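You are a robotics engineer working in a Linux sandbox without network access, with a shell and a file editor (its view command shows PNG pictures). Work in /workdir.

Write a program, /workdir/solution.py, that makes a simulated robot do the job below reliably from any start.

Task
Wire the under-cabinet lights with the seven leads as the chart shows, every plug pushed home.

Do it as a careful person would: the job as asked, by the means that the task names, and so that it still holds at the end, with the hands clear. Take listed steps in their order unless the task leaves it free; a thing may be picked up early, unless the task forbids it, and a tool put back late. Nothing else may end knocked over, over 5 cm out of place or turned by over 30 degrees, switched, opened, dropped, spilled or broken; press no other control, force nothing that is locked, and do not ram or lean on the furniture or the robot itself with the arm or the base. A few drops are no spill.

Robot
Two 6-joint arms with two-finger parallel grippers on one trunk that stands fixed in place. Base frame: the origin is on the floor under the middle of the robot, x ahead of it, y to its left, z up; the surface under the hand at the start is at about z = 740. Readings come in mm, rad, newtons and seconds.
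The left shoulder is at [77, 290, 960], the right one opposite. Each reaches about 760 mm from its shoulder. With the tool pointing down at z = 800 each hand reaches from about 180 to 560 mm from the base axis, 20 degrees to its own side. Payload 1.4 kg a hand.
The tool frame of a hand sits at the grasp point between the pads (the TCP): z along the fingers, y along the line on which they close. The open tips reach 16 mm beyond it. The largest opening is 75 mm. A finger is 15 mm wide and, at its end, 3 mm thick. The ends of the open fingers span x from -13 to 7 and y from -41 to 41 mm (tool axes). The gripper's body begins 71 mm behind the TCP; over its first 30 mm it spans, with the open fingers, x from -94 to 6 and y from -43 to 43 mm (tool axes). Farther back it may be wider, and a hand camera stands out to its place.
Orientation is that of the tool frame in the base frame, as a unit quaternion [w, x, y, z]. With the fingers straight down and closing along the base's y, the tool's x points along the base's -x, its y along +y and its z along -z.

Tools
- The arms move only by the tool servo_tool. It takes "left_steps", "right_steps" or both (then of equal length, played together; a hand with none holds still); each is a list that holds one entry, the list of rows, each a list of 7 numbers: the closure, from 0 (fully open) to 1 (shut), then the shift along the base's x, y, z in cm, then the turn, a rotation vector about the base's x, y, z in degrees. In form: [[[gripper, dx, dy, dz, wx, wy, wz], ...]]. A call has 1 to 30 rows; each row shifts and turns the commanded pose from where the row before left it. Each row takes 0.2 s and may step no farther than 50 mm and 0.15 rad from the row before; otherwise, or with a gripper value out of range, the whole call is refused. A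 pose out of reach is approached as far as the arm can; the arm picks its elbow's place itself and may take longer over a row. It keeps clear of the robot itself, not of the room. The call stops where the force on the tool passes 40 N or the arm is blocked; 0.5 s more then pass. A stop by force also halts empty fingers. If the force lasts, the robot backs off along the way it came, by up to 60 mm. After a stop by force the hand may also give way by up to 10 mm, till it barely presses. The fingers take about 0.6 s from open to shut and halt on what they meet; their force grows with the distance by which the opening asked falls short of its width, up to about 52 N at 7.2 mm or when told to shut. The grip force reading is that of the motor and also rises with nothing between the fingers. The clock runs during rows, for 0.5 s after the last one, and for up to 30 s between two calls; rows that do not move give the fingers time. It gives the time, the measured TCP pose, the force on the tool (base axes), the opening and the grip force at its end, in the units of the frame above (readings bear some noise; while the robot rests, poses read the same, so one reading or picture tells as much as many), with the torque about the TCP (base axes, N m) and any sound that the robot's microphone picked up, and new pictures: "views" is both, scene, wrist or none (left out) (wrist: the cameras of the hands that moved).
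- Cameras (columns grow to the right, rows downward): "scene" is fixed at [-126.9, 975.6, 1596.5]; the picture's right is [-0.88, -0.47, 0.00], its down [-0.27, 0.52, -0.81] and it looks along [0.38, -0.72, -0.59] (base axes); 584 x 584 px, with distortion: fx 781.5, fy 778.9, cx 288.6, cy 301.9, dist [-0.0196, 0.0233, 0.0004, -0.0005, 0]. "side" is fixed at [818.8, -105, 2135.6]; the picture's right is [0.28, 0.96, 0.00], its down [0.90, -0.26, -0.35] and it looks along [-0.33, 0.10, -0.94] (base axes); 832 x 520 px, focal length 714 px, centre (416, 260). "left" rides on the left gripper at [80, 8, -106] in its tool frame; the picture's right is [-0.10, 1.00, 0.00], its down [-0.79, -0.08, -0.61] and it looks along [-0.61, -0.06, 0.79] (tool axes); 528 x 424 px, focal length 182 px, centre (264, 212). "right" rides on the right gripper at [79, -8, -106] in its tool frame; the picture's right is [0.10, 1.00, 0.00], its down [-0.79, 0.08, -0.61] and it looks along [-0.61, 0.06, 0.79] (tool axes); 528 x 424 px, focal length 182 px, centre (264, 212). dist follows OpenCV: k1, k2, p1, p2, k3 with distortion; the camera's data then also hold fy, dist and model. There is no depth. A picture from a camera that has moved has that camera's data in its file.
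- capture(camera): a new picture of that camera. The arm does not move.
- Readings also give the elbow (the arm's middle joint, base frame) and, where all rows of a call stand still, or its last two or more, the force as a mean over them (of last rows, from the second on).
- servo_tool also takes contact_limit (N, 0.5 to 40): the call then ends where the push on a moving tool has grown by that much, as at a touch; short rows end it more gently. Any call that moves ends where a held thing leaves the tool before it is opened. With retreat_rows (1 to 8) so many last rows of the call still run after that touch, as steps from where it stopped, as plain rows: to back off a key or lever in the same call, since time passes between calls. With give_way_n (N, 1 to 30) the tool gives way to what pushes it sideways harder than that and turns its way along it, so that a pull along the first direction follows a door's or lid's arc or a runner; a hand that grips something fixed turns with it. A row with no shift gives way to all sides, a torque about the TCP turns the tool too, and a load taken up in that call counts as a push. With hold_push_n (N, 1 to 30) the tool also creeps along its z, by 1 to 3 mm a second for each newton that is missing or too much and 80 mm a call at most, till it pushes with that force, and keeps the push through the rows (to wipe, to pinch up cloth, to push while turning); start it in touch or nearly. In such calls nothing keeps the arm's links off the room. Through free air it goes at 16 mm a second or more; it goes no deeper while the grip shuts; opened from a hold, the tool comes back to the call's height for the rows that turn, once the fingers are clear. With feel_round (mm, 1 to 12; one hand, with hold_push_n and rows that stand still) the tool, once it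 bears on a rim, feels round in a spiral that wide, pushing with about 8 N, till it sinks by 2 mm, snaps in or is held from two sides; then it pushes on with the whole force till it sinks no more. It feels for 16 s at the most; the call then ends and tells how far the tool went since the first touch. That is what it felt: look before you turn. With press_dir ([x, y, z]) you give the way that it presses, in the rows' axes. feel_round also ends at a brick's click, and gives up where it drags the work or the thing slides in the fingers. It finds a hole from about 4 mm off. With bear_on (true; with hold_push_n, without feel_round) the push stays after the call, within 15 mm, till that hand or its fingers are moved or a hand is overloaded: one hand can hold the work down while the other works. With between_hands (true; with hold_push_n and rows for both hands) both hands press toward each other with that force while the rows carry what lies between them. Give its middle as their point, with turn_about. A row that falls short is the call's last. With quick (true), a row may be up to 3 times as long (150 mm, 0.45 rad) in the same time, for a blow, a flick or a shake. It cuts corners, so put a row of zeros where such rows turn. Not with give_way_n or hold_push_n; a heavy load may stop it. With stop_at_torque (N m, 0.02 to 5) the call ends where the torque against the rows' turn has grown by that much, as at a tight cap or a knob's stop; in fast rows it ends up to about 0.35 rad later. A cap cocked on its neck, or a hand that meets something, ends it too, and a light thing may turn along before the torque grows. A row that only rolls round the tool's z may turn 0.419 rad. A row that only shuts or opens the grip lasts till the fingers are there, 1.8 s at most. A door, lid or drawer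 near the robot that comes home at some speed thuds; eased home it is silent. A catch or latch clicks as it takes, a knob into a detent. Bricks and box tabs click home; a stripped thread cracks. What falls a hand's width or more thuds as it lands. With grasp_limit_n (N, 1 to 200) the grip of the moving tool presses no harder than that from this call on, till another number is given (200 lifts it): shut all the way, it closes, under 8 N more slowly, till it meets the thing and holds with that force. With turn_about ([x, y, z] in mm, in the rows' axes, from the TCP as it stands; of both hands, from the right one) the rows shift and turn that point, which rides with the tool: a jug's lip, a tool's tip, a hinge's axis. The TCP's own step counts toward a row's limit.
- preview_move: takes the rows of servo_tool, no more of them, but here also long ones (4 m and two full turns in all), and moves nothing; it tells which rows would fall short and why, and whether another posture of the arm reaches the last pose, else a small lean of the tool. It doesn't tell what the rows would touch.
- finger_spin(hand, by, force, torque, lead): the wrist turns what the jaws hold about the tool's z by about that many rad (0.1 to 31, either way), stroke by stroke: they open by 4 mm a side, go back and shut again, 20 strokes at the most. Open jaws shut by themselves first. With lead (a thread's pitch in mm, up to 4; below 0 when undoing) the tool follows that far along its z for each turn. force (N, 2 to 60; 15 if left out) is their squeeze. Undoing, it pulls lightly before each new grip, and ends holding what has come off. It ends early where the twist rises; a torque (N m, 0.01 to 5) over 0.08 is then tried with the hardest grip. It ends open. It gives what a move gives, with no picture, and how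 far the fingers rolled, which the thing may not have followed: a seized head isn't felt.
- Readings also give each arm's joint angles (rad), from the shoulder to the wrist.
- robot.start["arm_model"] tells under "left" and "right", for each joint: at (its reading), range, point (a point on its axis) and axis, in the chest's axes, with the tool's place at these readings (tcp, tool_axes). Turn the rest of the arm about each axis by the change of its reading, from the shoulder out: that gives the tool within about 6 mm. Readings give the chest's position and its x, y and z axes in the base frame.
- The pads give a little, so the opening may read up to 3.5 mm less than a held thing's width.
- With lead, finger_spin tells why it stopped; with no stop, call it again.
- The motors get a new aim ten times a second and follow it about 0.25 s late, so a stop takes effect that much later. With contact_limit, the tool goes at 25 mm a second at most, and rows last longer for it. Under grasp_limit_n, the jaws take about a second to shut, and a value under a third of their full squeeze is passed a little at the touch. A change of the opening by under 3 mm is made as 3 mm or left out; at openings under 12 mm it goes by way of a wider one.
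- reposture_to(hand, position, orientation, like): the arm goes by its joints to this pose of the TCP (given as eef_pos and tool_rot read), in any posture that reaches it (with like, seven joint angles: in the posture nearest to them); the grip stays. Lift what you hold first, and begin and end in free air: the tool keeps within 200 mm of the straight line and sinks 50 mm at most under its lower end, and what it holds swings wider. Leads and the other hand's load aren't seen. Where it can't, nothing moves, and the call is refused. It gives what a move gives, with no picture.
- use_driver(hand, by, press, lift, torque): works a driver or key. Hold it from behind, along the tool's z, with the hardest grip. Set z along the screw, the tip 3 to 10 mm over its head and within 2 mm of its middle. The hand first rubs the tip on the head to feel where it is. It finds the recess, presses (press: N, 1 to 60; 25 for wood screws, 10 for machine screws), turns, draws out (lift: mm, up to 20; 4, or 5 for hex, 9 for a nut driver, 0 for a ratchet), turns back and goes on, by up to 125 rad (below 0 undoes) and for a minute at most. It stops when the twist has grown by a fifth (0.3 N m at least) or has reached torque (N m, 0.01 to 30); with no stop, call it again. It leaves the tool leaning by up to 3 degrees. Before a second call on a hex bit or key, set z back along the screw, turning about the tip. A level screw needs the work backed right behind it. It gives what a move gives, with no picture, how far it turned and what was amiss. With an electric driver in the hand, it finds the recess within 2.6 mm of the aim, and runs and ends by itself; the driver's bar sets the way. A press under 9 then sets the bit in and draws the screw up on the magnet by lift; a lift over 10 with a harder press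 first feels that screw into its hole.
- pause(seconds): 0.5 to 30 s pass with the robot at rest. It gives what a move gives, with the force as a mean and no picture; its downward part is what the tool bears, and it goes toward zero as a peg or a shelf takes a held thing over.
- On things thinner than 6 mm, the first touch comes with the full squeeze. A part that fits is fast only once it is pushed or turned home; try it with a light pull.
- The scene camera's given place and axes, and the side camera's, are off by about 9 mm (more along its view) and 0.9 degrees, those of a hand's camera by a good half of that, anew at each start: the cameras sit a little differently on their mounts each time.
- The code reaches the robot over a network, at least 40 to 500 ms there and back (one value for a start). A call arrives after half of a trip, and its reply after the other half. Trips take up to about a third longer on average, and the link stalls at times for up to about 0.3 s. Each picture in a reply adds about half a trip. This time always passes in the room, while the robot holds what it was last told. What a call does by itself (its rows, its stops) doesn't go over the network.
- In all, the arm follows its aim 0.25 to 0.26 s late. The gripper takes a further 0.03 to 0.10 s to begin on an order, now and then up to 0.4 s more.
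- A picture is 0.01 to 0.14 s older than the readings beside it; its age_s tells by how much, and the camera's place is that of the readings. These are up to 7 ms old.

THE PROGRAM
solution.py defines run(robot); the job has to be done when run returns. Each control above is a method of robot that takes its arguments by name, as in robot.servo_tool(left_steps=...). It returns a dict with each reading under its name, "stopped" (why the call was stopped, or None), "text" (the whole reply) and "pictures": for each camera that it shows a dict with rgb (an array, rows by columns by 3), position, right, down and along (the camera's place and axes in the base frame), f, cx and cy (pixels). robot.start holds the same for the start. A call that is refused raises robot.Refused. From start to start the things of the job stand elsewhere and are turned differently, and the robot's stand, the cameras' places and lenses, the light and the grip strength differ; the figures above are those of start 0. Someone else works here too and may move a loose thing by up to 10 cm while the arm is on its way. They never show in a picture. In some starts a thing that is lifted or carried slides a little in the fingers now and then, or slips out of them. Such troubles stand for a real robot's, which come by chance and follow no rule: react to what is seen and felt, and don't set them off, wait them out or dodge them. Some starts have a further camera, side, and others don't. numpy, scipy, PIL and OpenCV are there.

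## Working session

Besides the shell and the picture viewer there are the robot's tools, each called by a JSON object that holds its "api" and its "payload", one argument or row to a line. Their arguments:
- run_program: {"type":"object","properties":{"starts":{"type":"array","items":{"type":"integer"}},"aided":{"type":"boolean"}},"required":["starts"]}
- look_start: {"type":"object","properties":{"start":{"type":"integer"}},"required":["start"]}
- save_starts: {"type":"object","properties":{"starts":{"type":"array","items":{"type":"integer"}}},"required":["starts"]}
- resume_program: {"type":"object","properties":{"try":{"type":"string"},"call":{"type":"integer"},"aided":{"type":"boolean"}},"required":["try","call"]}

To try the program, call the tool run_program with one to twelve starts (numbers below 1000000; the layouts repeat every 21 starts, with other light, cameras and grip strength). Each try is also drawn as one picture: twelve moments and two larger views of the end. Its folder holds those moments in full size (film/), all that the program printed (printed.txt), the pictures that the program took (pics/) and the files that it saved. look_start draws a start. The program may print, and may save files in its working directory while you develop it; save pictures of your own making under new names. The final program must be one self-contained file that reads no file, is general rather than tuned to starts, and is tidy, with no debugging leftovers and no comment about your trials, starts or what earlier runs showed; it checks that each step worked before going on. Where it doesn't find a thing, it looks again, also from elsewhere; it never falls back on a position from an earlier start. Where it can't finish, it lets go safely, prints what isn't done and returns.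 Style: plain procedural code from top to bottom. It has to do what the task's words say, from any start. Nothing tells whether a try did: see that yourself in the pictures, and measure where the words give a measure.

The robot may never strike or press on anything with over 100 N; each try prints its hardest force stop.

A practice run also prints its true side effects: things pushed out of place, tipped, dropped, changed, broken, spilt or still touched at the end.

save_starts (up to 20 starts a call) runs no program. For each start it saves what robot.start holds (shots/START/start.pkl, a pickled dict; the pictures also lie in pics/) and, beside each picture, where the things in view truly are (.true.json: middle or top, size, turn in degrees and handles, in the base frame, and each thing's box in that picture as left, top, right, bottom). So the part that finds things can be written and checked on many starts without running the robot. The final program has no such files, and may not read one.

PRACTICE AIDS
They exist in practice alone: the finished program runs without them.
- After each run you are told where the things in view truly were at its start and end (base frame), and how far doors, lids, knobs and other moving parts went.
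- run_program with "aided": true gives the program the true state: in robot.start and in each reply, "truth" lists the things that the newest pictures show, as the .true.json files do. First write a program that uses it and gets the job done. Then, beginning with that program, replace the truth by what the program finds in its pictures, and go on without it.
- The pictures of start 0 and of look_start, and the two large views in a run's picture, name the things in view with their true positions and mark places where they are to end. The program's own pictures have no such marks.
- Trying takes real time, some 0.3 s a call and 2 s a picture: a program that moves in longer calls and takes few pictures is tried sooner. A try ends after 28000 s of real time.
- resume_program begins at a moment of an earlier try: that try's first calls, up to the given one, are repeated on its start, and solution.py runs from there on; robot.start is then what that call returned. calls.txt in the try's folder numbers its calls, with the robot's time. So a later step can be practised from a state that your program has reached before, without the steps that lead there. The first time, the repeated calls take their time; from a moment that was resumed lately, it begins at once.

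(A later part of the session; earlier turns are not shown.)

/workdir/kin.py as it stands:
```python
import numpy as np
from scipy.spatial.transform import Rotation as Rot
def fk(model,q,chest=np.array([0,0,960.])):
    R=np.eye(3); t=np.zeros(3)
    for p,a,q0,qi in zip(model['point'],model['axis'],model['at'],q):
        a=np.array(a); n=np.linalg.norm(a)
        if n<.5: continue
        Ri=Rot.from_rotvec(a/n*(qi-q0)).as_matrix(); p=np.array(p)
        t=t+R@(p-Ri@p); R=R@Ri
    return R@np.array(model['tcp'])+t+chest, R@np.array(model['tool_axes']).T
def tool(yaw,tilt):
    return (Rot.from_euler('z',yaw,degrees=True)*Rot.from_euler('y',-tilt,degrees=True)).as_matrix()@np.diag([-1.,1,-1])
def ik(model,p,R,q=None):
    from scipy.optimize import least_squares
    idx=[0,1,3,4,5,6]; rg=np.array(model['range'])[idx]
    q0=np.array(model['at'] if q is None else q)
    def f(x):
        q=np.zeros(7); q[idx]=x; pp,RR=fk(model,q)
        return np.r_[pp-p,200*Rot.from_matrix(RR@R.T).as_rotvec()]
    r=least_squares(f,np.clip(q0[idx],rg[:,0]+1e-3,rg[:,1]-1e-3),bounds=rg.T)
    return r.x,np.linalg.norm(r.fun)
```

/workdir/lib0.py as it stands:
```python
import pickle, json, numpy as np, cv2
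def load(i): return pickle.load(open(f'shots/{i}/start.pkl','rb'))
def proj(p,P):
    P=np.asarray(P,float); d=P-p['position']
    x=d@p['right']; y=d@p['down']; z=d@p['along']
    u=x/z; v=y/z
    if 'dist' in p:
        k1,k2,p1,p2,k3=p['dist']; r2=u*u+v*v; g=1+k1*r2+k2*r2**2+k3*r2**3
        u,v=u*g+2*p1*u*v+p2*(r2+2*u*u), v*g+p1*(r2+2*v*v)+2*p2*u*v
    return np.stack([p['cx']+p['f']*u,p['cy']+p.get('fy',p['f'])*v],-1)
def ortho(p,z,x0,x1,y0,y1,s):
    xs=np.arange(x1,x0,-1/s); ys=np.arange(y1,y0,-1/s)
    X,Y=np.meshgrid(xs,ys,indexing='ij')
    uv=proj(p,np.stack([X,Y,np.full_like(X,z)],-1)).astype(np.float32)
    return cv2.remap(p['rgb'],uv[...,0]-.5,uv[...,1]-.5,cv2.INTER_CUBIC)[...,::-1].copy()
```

{"api": "run_program", "payload": {
  "starts": [0],
  "aided": true
}}

```text
start 0: the program ran to its end; ended at 44 s after 35 calls; force stops 0; side effects: none; picture: runs/002_start0/film.png
truly, at the start (base frame, mm): white lead middle [345.0, 400.0, 743.0]; white plug middle [448.0, 386.0, 747.0], turned -115.0 degrees; white plug middle [423.0, 331.0, 747.0], turned -115.0 degrees; white lead middle [290.0, 206.0, 743.0]; white plug middle [383.0, 259.0, 747.0], turned -77.0 degrees; white plug middle [396.0, 200.0, 747.0], turned -77.0 degrees; blue lead middle [327.0, 79.0, 745.0]; blue plug middle [416.0, 145.0, 747.0], turned -68.0 degrees; blue plug middle [437.0, 90.0, 748.0], turned -70.0 degrees; white lead middle [340.0, 64.0, 766.0]; white plug middle [437.0, 22.0, 747.0], turned -15.0 degrees; white plug middle [363.0, -28.0, 750.0], turned -76.0 degrees; white lead middle [313.0, -108.0, 743.0]; white plug middle [418.0, -124.0, 747.0], turned -116.0 degrees; white plug middle [392.0, -178.0, 747.0], turned -115.0 degrees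; black lead middle [285.0, -267.0, 743.0]
truly, at the end (base frame, mm): white lead middle [345.0, 400.0, 743.0]; white plug middle [448.0, 386.0, 747.0], turned -115.0 degrees; white plug middle [423.0, 331.0, 747.0], turned -115.0 degrees; white lead middle [290.0, 206.0, 743.0]; white plug middle [383.0, 259.0, 747.0], turned -77.0 degrees; white plug middle [396.0, 200.0, 747.0], turned -77.0 degrees; blue lead middle [327.0, 79.0, 745.0]; blue plug middle [416.0, 145.0, 747.0], turned -68.0 degrees; blue plug middle [437.0, 90.0, 748.0], turned -70.0 degrees; white lead middle [340.0, 64.0, 766.0]; white plug middle [437.0, 22.0, 747.0], turned -15.0 degrees; white plug middle [363.0, -28.0, 750.0], turned -76.0 degrees; white lead middle [313.0, -108.0, 743.0]; white plug middle [418.0, -124.0, 747.0], turned -116.0 degrees; white plug middle [392.0, -178.0, 747.0], turned -115.0 degrees; black lead middle [285.0, -267.0, 743.0]
.0, -0.2, 0.4] None
left t 16.1 real 0.6 cmd [440. 106. 830.] err [ 0.  -0.6 -0.3] [-0.1 -0.1 -0. ] F [0.9, -0.3, 0.5] None
left t 17.0 real 0.6 cmd [440. 107. 830.] err [-0.4  0.5 -0.8] [ 0.  -0.  -0.1] F [0.0, -0.7, 0.6] None
left t 18.0 real 0.8 cmd [440. 107. 831.] err [-0.5  0.4 -1.7] [ 0.  -0.  -0.1] F [0.1, 0.1, 0.0] None
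left t 19.0 real 0.6 cmd [440. 107. 832.] err [-1.2 -0.5 -2.1] [ 0.1 -0.  -0.2] F [0.3, 0.2, -0.1] None
left t 20.0 real 0.7 cmd [440. 107. 833.] err [-1.5  0.1 -3.3] [ 0.   0.2 -0.1] F [-0.2, 0.3, -0.7] None
left t 20.9 real 0.6 cmd [440. 107. 834.] err [-1.4  0.7 -3.4] [ 0.1  0.2 -0.1] F [-0.9, -0.1, 0.2] None
left t 21.9 real 0.6 cmd [440. 107. 835.] err [-0.8  0.1 -3.4] [ 0.   0.1 -0.1] F [-0.3, 0.4, -0.1] None
left t 22.9 real 0.6 cmd [440. 107. 836.] err [-0.8  0.2 -3.4] [ 0.1  0.2 -0.1] F [0.4, 0.0, -0.7] None
left t 23.9 real 0.9 cmd [440. 107. 837.] err [-0.7 -0.2 -3.3] [ 0.1  0.2 -0.1] F [0.6, -0.1, -0.2] None
left t 24.8 real 0.7 cmd [440. 107. 836.] err [-0.4  0.3 -2.4] [ 0.1  0.2 -0.1] F [0.2, 0.3, -0.4] None
left t 25.8 real 0.6 cmd [440. 107. 835.] err [ 0.4  0.1 -1.7] [ 0.  -0.  -0.1] F [-0.7, 0.6, 1.5] None
left t 26.8 real 0.6 cmd [440. 107. 834.] err [ 0.3 -0.5 -0.4] [ 0.  -0.1 -0.1] F [0.1, 0.2, -0.7] None
left t 27.8 real 0.7 cmd [440. 107. 833.] err [ 0.9 -0.6  0.3] [-0.1 -0.2 -0.1] F [0.1, 1.0, 0.5] None
left t 28.8 real 0.7 cmd [440. 107. 832.] err [-1.2  1.  -1.1] [ 0.1 -0.  -0.1] F [0.0, -1.2, -0.1] None
left t 29.7 real 0.9 cmd [440. 107. 831.] err [-1.1  0.6 -0.1] [ 0.  -0.  -0.1] F [0.1, -0.5, -0.1] None
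left t 30.7 real 0.7 cmd [440. 107. 830.] err [-0.1 -0.3  0.6] [-0.1 -0.3 -0.1] F [-0.8, -0.3, 0.0] None
left t 32.9 real 1.8 cmd [350. 300. 900.] err [ 2.4 -0.6  0.7] [ 0.  -0.4 -0.1] F [1.1, -0.6, -0.1] None
right t 35.2 real 1.9 cmd [440.   0. 830.] err [0.9 0.1 3.3] [ 0.5  0.1 -0.2] F [-2.8, -1.6, -0.1] None
right t 36.7 real 1.5 cmd [ 440. -100.  830.] err [0.5 1.3 0.3] [-0.1  0.2 -0.3] F [2.3, 0.6, -0.2] None
right t 38.2 real 1.4 cmd [ 440. -200.  830.] err [ 0.9  0.1 -0.2] [ 0.1  0.3 -0.2] F [0.5, 1.4, -0.5] None
right t 39.7 real 1.3 cmd [ 440. -300.  830.] err [ 0.5 -0.7 -0.6] [ 0.1  0.3 -0.1] F [2.3, 0.9, -0.4] None
right t 41.2 real 1.3 cmd [ 440. -400.  830.] err [2.8 1.1 3.1] [-0.1 -0.1 -0.3] F [-1.5, 0.7, 1.4] None
right t 43.2 real 1.7 cmd [ 350. -300.  900.] err [-0.9  1.4  3.2] [-0.1 -0.1  0. ] F [0.0, -0.3, -0.5] None
dict_keys(['stopped', 'text', 'taken', 'truth', 'pictures']) taken
```

```bash
cd /workdir; ls . runs/002_start0 runs/002_start0/pics | head -70; head -45 runs/002_start0/printed.txt | cut -c1-600; head -5 runs/002_start0/calls.txt | cut -c1-200
```

```text
.:
kin.py
lib0.py
pics
runs
shots
solution.py
start0
v

runs/002_start0:
calls.txt
film
film.png
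log.pkl
pics
printed.txt
solution.py

runs/002_start0/pics:
000_left.json
000_left.png
000_right.json
000_right.png
000_scene.json
000_scene.png
000_side.json
000_side.png
001_left.json
001_left.png
002_left.json
002_left.png
003_left.json
003_left.png
005_left.json
005_left.png
006_left.json
006_left.png
007_left.json
007_left.png
033_left.json
033_left.png
034_right.json
034_right.png
036_right.json
036_right.png
037_right.json
037_right.png
038_right.json
038_right.png
039_right.json
039_right.png
041_right.json
041_right.png
042_right.json
042_right.png
/workdir/runs/002_start0 ['.link', 'solution.py', 'printed.txt', 'pics'] True 2 ['Refused', 'start']
left t 2.5 real 2.2 cmd [400. 400. 900.] err [ 1.9 -0.5  2.6] [-0.  -0.1  0.1] F [0.1, 0.6, -0.3] None
t: 2.5
left_eef_pos: [401.9, 399.5, 902.6]
left_tool_rot: [0.26, -0.001, 0.966, 0.0]
left_contact_force: [0.1, 0.6, -0.3]
left_ft_torque: [0.01, -0.02, 0.04]
left_finger_gap: 74.9
left_grip_force: 0.1
left_joint angles: [-0.325, 0.08, 0.0, 2.094, 0.464, 1.41, -0.279]
left_elbow: [99.0, 313.2, 1223.0]
right_eef_pos: [315.4, -110.5, 991.7]
right_tool_rot: [0.003, 0.001, 1.0, 0.005]
right_contact_force: [0.6, -0.8, -1.2]
right_ft_torque: [-0.03, -0.02, -0.02]
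right_finger_gap: 74.9
right_grip_force: 0.0
right_joint angles: [0.562, 0.311, 0.0, 1.417, 1.405, 1.566, 0.562]
right_elbow: [144.9, -246.0, 1210.8]
left joints allow a turn about the tool's z of: [1.745, -2.443]
chest position: [0.1, -0.1, 960.1]
chest axes: [[1.0, 0.0, 0.0], [0.0, 1.0, 0.0], [0.0, 0.0, 1.0]]
dict_keys(['stopped', 'text', 't', 'left_eef_pos', 'left_tool_rot', 'left_contact_force', 'left_ft_torque', 'left_finger_gap', 'left_grip_force', 'left_joint angles', 'left_elbow', 'right_eef_pos', 'right_tool_rot', 'right_contact_force', 'right_ft_torque', 'right_finger_gap', 'right_grip_force', 'right_joint angles', 'right_elbow', "left joints allow a turn about the tool's z of", 'chest position', 'chest axes', 'truth', 'pictures'])
left t 4.0 real 1.4 cmd [440. 400. 830.] err [-1.8  1.   2. ] [-0.1 -0.2 -0. ] F [-2.7, -0.6, 0.2] None
left t 5.5 real 1.4 cmd [440. 300. 830.] err [-2.5  0.2 -2.2] [-0.2  0.2 -0.1] F [-0.3, 1.0, 0.1] None
left t 7.0 real 1.5 cmd [440. 200. 830.] err [ 0.2  0.8 -0.1] [-0.2 -0.3 -0.1] F [-1.8, 1.3, 1.0] None
left t 8.6 real 1.4 cmd [440. 100. 830.] err [-2.3  0.   0.5] [-0.4 -0.3  0. ] F [-1.5, 0.9, -0.4] None
left t 10.1 real 1.3 cmd [440. 100. 830.] err [-1.7  0.1  1. ] [-0.3 -0.3 -0.1] F [0.4, -0.2, 0.1] None
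left t 11.2 real 0.7 cmd [440. 101. 830.] err [-0.8  0.2  1. ] [-0.3 -0.3 -0.1] F [1.4, -0.6, 0.5] None
left t 12.2 real 0.8 cmd [440. 102. 830.] err [-0.6  0.3  0.6] [-0.2 -0.3 -0.1] F [-0.2, 0.2, 1.6] None
left t 13.2 real 0.6 cmd [440. 103. 830.] err [-0.7 -0.9  0.8] [-0.2 -0.3 -0.1] F [-0.4, -0.2, 0.6] None
left t 14.1 real 0.6 cmd [440. 104. 830.] err [-0.2 -0.4  0.5] [-0.2 -0.1 -0.1] F [-0.1, -0.4, 0.4] None
left t 15.1 real 0.6 cmd [440. 105. 830.] err [-0.2 -1.4  0.5] [-0.2 -0.1 -0.1] F [1.0, -0.2, 0.4] None
left t 16.1 real 0.6 cmd [440. 106. 830.] err [ 0.  -0.6 -0.3] [-0.1 -0.1 -0. ] F [0.9, -0.3, 0.5] None
left t 17.0 real 0.6 cmd [440. 107. 830.] err [-0.4  0.5 -0.8] [ 0.  -0.  -0.1] F [0.0, -0.7, 0.6] None
left t 18.0 real 0.8 cmd [440. 107. 831.] err [-0.5  0.4 -1.7] [ 0.  -0.  -0.1] F [0.1, 0.1, 0.0] None
left t 19.0 real 0.6 cmd [440. 107. 832.] err [-1.2 -0.5 -2.1] [ 0.1 -0.  -0.2] F [0.3, 0.2, -0.1] None
left t 20.0 real 0.7 cmd [440. 107. 833.] err [-1.5  0.1 -3.3] [ 0.   0.2 -0.1] F [-0.2, 0.3, -0.7] None
left t 20.9 real 0.6 cmd [440. 107. 834.] err [-1.4  0.7 -3.4] [ 0.1  0.2 -0.1] F [-0.9, -0.1, 0.2] None
left t 21.9 real 0.6 cmd [440. 107. 835.] err [-0.8  0.1 -3.4] [ 0.   0.1 -0.1] F [-0.3, 0.4, -0.1] None
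left t 22.9 real 0.6 cmd [440. 107. 836.] err [-0.8  0.2 -3.4] [ 0.1  0.2 -0.1] F [0.4, 0.0, -0.7] None
left t 23.9 real 0.9 cmd [440. 107. 837.] err [-0.7 -0.2 -3.3] [ 0.1  0.2 -0.1] F [0.6, -0.1, -0.2] None
left t 24.8 real 0.7 cmd [440. 107. 836.] err [-0.4  0.3 -2.4] [ 0.1  0.2 -0.1] F [0.2, 0.3, -0.4] None
left t 25.8 real 0.6 cmd [440. 107. 835.] err [ 0.4  0.1 -1.7] [ 0.  -0.  -0.1] F [-0.7, 0.6, 1.5] None
left t 26.8 real 0.6 cmd [440. 107. 834.] err [ 0.3 -0.5 -0.4] [ 0.  -0.1 -0.1] F [0.1, 0.2, -0.7] None
1 2.5 s servo_tool
2 4.0 s servo_tool
3 5.5 s servo_tool
4 7.0 s servo_tool
5 8.6 s servo_tool
```

```bash
cd /workdir; cat > mont.py <<'E'
import sys, cv2, numpy as np
def mont(ims,out,cols=3,s=1,labels=None):
    L=[]
    for i,m in enumerate(ims):
        name=None
        if isinstance(m,str): name=m.split('/')[-1][:-4]; m=cv2.imread(m)
        if m.ndim==2: m=cv2.cvtColor(m.astype(np.uint8),cv2.COLOR_GRAY2BGR)
        m=cv2.resize(m,None,fx=s,fy=s,interpolation=cv2.INTER_CUBIC if s>=1 else cv2.INTER_AREA)
        if labels: name=labels[i]
        if name: cv2.putText(m,str(name),(3,14),0,.5,(0,0,255),1,cv2.LINE_AA)
        L.append(m)
    H=max(m.shape[0] for m in L); W=max(m.shape[1] for m in L)
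    L=[cv2.copyMakeBorder(m,0,H-m.shape[0]+2,0,W-m.shape[1]+2,0) for m in L]
    while len(L)%cols: L.append(0*L[0])
    cv2.imwrite(out,np.vstack([np.hstack(L[j:j+cols]) for j in range(0,len(L),cols)]))
if __name__=='__main__':
    mont(sys.argv[4:],sys.argv[1],int(sys.argv[2]),float(sys.argv[3]))
E
P=runs/002_start0/pics; python3 mont.py v/a.png 2 1.5 $P/001_left.png $P/003_left.png $P/007_left.png $P/033_left.png $P/034_right.png $P/041_right.png
```

```text
(no output)
```

View /workdir/v/a.png

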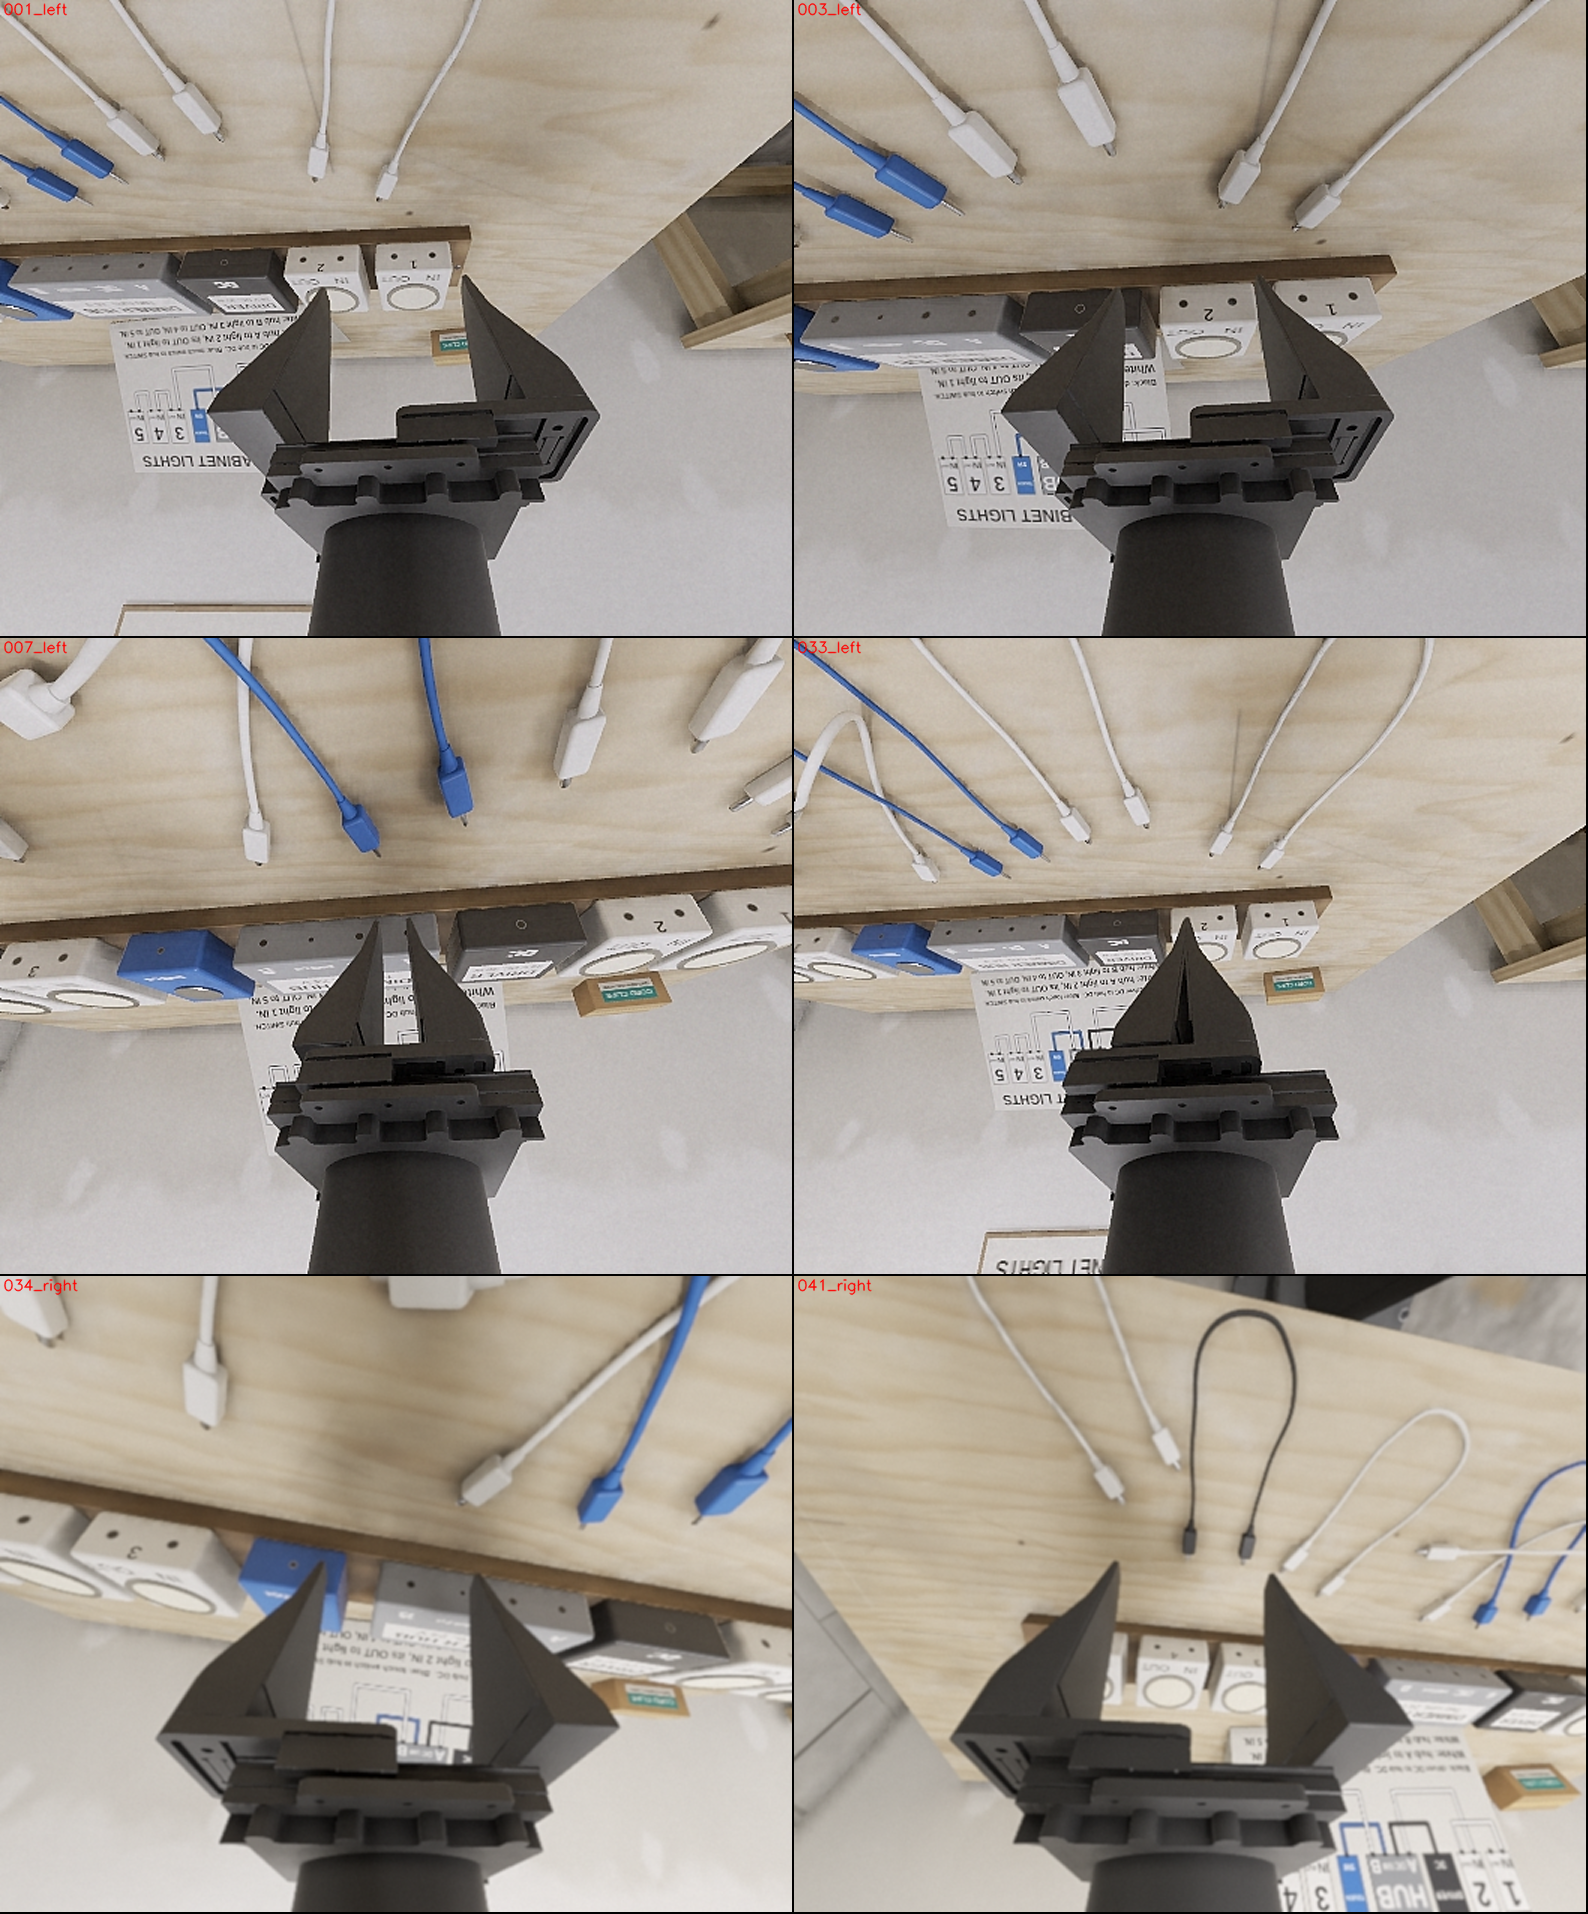

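```bash
cd /workdir; python3 - <<'E'
from lib0 import *
from mont import mont
ims=[];lab=[]
for i in range(20):
    s=load(i)
    for h in ('left','right'):
        im=s['pictures'][h]['rgb'][...,::-1]
        ims.append(im[90:260,180:360].copy()); lab.append(f'{i}{h[0]}')
mont(ims,'v/a.png',8,1.1,lab)
print({tuple(np.round([load(i)['pictures'][h][k] for k in ('f','cx','cy')],1)) for i in range(20) for h in ('left','right')}, {k for i in range(20) for k in load(i)['pictures']['left']})
E
```

```text
{(np.float64(181.8), np.float64(264.0), np.float64(212.0))} {'down', 'rgb', 'position', 'cy', 'f', 'cx', 'age_s', 'along', 'right'}
```

View /workdir/v/a.png

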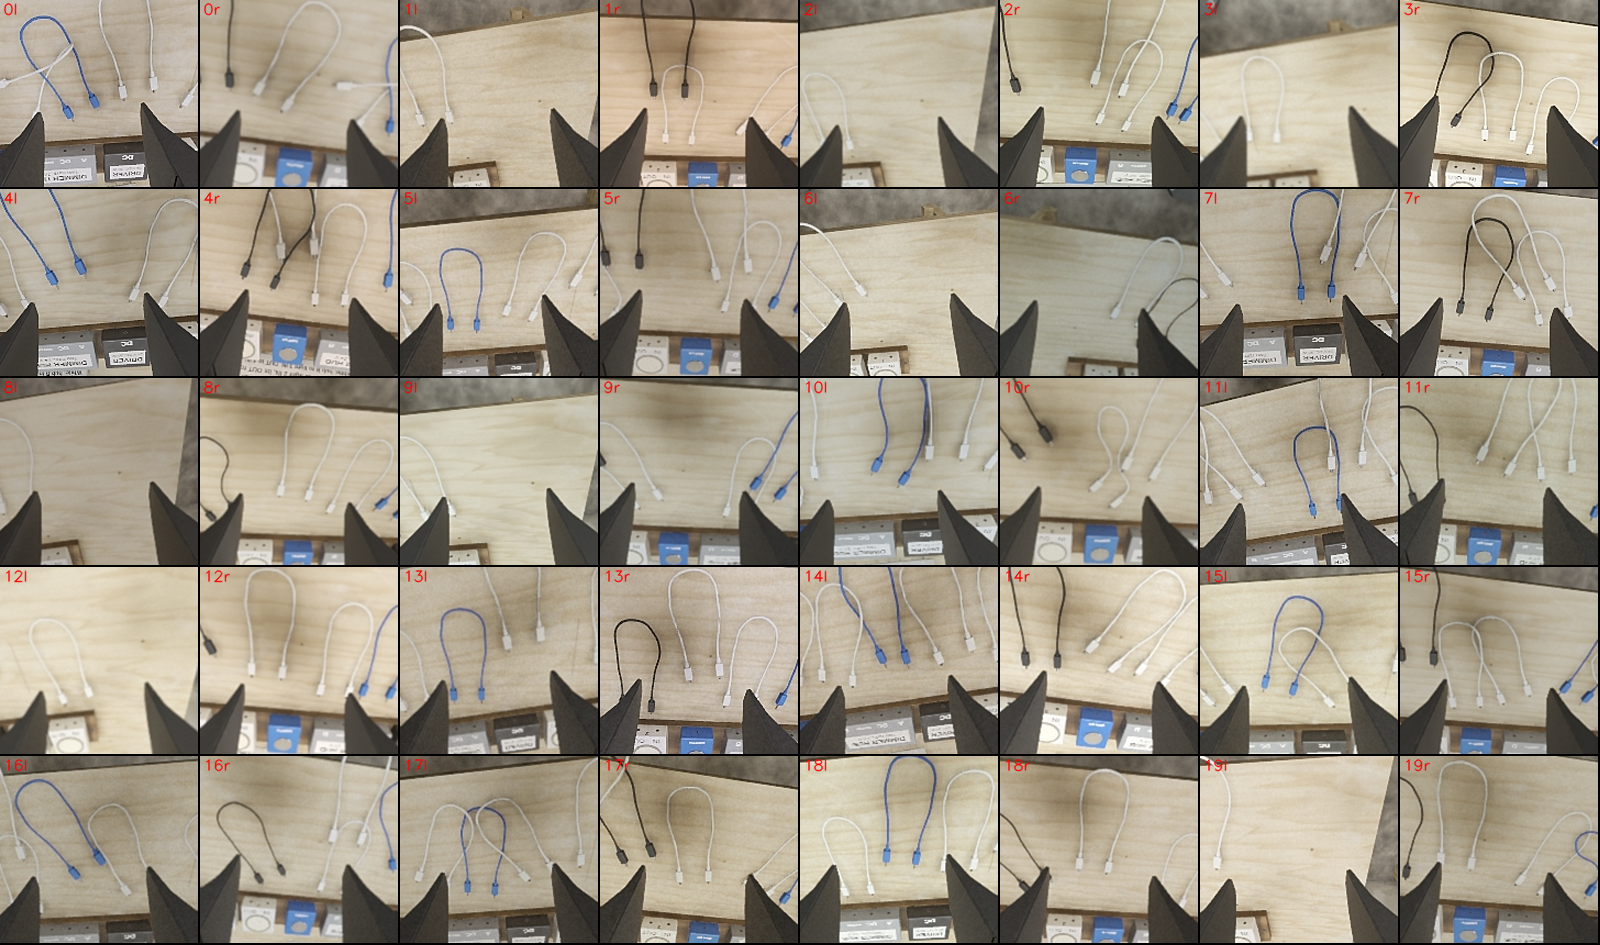

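```bash
cd /workdir; cat > exp.py <<'E'
import numpy as np, pickle, os, time, sys
from scipy.spatial.transform import Rotation as Rot
def tool(yaw,tilt,roll=0):
    return (Rot.from_euler('z',yaw,degrees=True)*Rot.from_euler('x',roll,degrees=True)*Rot.from_euler('y',-tilt,degrees=True)).as_matrix()@np.diag([-1.,1,-1])
def pose(r,h):
    q=r[h+'_tool_rot']; return np.array(r[h+'_eef_pos']),Rot.from_quat(q[1:]+q[:1]).as_matrix()
class X:
    def __init__(s,robot):
        s.robot=robot; s.log=[robot.start]; s.r=robot.start; s.cmd={h:pose(robot.start,h) for h in ('left','right')}; s.g={'left':0,'right':0}; s.quiet=False
    def go(s,h,p,R=None,g=None,views=None,step=35,hold=0,**k):
        p=np.array(p,float); p0,R0=s.cmd[h]
        if R is None: R=R0
        if g is not None: s.g[h]=g
        g=s.g[h]
        w=Rot.from_matrix(R@R0.T).as_rotvec()
        n=int(max(1,np.ceil(np.linalg.norm(p-p0)/step),np.ceil(np.linalg.norm(w)/.12)))
        rows=[[g,*((p-p0)/n/10),*np.degrees(w/n)]]*n+[[g,0,0,0,0,0,0]]*hold
        a={h+'_steps':[[list(map(float,x)) for x in rows]]}
        if views: a['views']=views
        t=time.time(); r=s.robot.servo_tool(**a,**k); s.r=r; s.cmd[h]=(p,R)
        pp,RR=pose(r,h)
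        if not s.quiet: print(len(s.log),h,'t',r['t'],'cmd',np.round(p,1),'err',np.round(pp-p,1),np.round(np.degrees(Rot.from_matrix(RR@R.T).as_rotvec()),1),'F',r[h+'_contact_force'],'gap',r[h+'_finger_gap'],r[h+'_grip_force'],r['stopped'])
        s.log.append(r); return r
    def save(s): pickle.dump(s.log,open('log.pkl','wb'))
E
cat > solution.py <<'E'
import sys; sys.path.insert(0,'/workdir')
from exp import *
from kin import ik
def run(robot):
    x=X(robot); rng=np.random.default_rng(1); x.quiet=True
    x.go('right',[300,-400,980],tool(0,10))
    for h,sg in (('left',1),('right',-1)):
        x.go(h,[340,sg*300,950],tool(0,10),g=1)
        for y in np.linspace(480,-40,30):
            while True:
                p=np.array([rng.uniform(330,520),sg*y,rng.uniform(840,930)]); R=tool(rng.uniform(-30,30),rng.uniform(0,42),rng.uniform(-8,8))
                if ik(robot.start['arm_model'][h],p+[10,0,0],R)[1]<.1: break
            x.go(h,p,R,g=int(rng.random()<.5),views='wrist',hold=2)
        x.go(h,[300,sg*400,980],tool(0,10))
    x.save()
E
```

```text
(no output)
```

{"api": "run_program", "payload": {
  "starts": [7,3,11],
  "aided": true
}}

```text
start 7: the program ran to its end; ended at 137 s after 65 calls; force stops 0; side effects: none; picture: runs/003_start7/film.png
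truly, at the start (base frame, mm): white lead middle [366.0, 392.0, 743.0]; white plug middle [436.0, 471.0, 747.0], turned -58.0 degrees; white plug middle [467.0, 419.0, 747.0], turned -58.0 degrees; white lead middle [278.0, 337.0, 745.0]; white plug middle [383.0, 337.0, 747.0], turned -107.0 degrees; white plug middle [366.0, 275.0, 747.0], turned -110.0 degrees; blue lead middle [340.0, 259.0, 743.0]; blue plug middle [446.0, 289.0, 747.0], turned -90.0 degrees; blue plug middle [446.0, 229.0, 747.0], turned -90.0 degrees; white lead middle [322.0, 17.0, 743.0]; white plug middle [400.0, 87.0, 747.0], turned -64.0 degrees; white plug middle [424.0, 32.0, 747.0], turned -67.0 degrees; white lead middle [275.0, -53.0, 746.0]; white plug middle [344.0, 35.0, 747.0], turned -50.0 degrees; white plug middle [368.0, -18.0, 747.0], turned -49.0 degrees; black lead middle [317.0, -84.0, 743.0]
truly, at the end (base frame, mm): white lead middle [366.0, 392.0, 743.0]; white plug middle [436.0, 471.0, 747.0], turned -58.0 degrees; white plug middle [467.0, 419.0, 747.0], turned -58.0 degrees; white lead middle [278.0, 337.0, 745.0]; white plug middle [383.0, 337.0, 747.0], turned -107.0 degrees; white plug middle [366.0, 275.0, 747.0], turned -110.0 degrees; blue lead middle [340.0, 259.0, 743.0]; blue plug middle [446.0, 289.0, 747.0], turned -90.0 degrees; blue plug middle [446.0, 229.0, 747.0], turned -90.0 degrees; white lead middle [322.0, 17.0, 743.0]; white plug middle [400.0, 87.0, 747.0], turned -64.0 degrees; white plug middle [424.0, 32.0, 747.0], turned -67.0 degrees; white lead middle [275.0, -53.0, 746.0]; white plug middle [344.0, 35.0, 747.0], turned -50.0 degrees; white plug middle [368.0, -18.0, 747.0], turned -49.0 degrees; black lead middle [317.0, -84.0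, 743.0]

start 3: the program ran to its end; ended at 165 s after 65 calls; force stops 0; side effects: none; picture: runs/003_start3/film.png
truly, at the start (base frame, mm): white lead middle [337.0, 388.0, 743.0]; white plug middle [441.0, 395.0, 747.0], turned -103.0 degrees; white plug middle [428.0, 337.0, 747.0], turned -103.0 degrees; white lead middle [381.0, 212.0, 744.0]; white plug middle [463.0, 274.0, 747.0], turned -75.0 degrees; white plug middle [494.0, 207.0, 747.0], turned -79.0 degrees; blue lead middle [384.0, 156.0, 744.0]; blue plug middle [494.0, 146.0, 747.0], turned -113.0 degrees; blue plug middle [472.0, 89.0, 747.0], turned -109.0 degrees; white lead middle [411.0, -26.0, 743.0]; white plug middle [511.0, 4.0, 747.0], turned -90.0 degrees; white plug middle [511.0, -56.0, 747.0], turned -90.0 degrees; white lead middle [380.0, -140.0, 744.0]; white plug middle [478.0, -100.0, 747.0], turned -84.0 degrees; white plug middle [484.0, -160.0, 747.0], turned -86.0 degrees; black lead middle [358.0, -211.0, 744.0]
truly, at the end (base frame, mm): white lead middle [337.0, 388.0, 743.0]; white plug middle [441.0, 395.0, 747.0], turned -103.0 degrees; white plug middle [428.0, 337.0, 747.0], turned -103.0 degrees; white lead middle [381.0, 212.0, 744.0]; white plug middle [463.0, 274.0, 747.0], turned -75.0 degrees; white plug middle [494.0, 207.0, 747.0], turned -79.0 degrees; blue lead middle [384.0, 156.0, 744.0]; blue plug middle [494.0, 146.0, 747.0], turned -113.0 degrees; blue plug middle [472.0, 89.0, 747.0], turned -109.0 degrees; white lead middle [411.0, -26.0, 743.0]; white plug middle [511.0, 4.0, 747.0], turned -90.0 degrees; white plug middle [511.0, -56.0, 747.0], turned -90.0 degrees; white lead middle [380.0, -140.0, 744.0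]; white plug middle [478.0, -100.0, 747.0], turned -84.0 degrees; white plug middle [484.0, -160.0, 747.0], turned -86.0 degrees; black lead middle [358.0, -211.0, 744.0]

start 11: the program ran to its end; ended at 137 s after 65 calls; force stops 0; side effects: none; picture: runs/003_start11/film.png
truly, at the start (base frame, mm): white lead middle [303.0, 254.0, 743.0]; white plug middle [379.0, 325.0, 747.0], turned -64.0 degrees; white plug middle [406.0, 271.0, 747.0], turned -63.0 degrees; white lead middle [242.0, 177.0, 744.0]; white plug middle [345.0, 203.0, 747.0], turned -92.0 degrees; white plug middle [343.0, 146.0, 747.0], turned -92.0 degrees; blue lead middle [343.0, 123.0, 743.0]; blue plug middle [448.0, 157.0, 747.0], turned -88.0 degrees; blue plug middle [450.0, 97.0, 747.0], turned -88.0 degrees; white lead middle [266.0, -60.0, 743.0]; white plug middle [349.0, 3.0, 747.0], turned -68.0 degrees; white plug middle [370.0, -51.0, 747.0], turned -71.0 degrees; white lead middle [262.0, -106.0, 745.0]; white plug middle [369.0, -112.0, 747.0], turned -108.0 degrees; white plug middle [347.0, -168.0, 747.0], turned -110.0 degrees; black lead middle [356.0, -289.0, 743.0]
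truly, at the end (base frame, mm): white lead middle [303.0, 254.0, 743.0]; white plug middle [379.0, 325.0, 747.0], turned -64.0 degrees; white plug middle [406.0, 271.0, 747.0], turned -63.0 degrees; white lead middle [242.0, 177.0, 744.0]; white plug middle [345.0, 203.0, 747.0], turned -92.0 degrees; white plug middle [343.0, 146.0, 747.0], turned -92.0 degrees; blue lead middle [343.0, 123.0, 743.0]; blue plug middle [448.0, 157.0, 747.0], turned -88.0 degrees; blue plug middle [450.0, 97.0, 747.0], turned -88.0 degrees; white lead middle [266.0, -60.0, 743.0]; white plug middle [349.0, 3.0, 747.0], turned -68.0 degrees; white plug middle [370.0, -51.0, 747.0], turned -71.0 degrees; white lead middle [262.0, -106.0, 745.0]; white plug middle [369.0, -112.0, 747.0], turned -108.0 degrees; white plug middle [347.0, -168.0, 747.0], turned -110.0 degrees; black lead middle [356.0, -289.0, 743.0]
```

```bash
cd /workdir; ls runs runs/003_start7 | head -20
P=runs/003_start7/pics; ls $P | grep png | tr '\n' ' '; python3 mont.py v/a.png 3 1 $(ls $P/*left.png | sed -n '3p;8p;13p;18p;23p;28p')
```

```text
runs:
002_start0
003_start11
003_start3
003_start7

runs/003_start7:
calls.txt
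film
film.png
log.pkl
pics
printed.txt
solution.py
000_left.png 000_right.png 000_scene.png 000_side.png 003_left.png 005_left.png 006_left.png 007_left.png 009_left.png 010_left.png 011_left.png 013_left.png 014_left.png 015_left.png 017_left.png 018_left.png 019_left.png 021_left.png 022_left.png 023_left.png 025_left.png 026_left.png 027_left.png 029_left.png 030_left.png 032_left.png 033_left.png 034_left.png 036_left.png 037_left.png 038_left.png 040_left.png 041_left.png 042_left.png 046_right.png 048_right.png 049_right.png 050_right.png 052_right.png 053_right.png 054_right.png 056_right.png 057_right.png 058_right.png 060_right.png 061_right.png 062_right.png 064_right.png 065_right.png 066_right.png 068_right.png 069_right.png 070_right.png 072_right.png 073_right.png 074_right.png 076_right.png 077_right.png 078_right.png 079_right.png 081_right.png 082_right.png 083_right.png 084_right.png 
```

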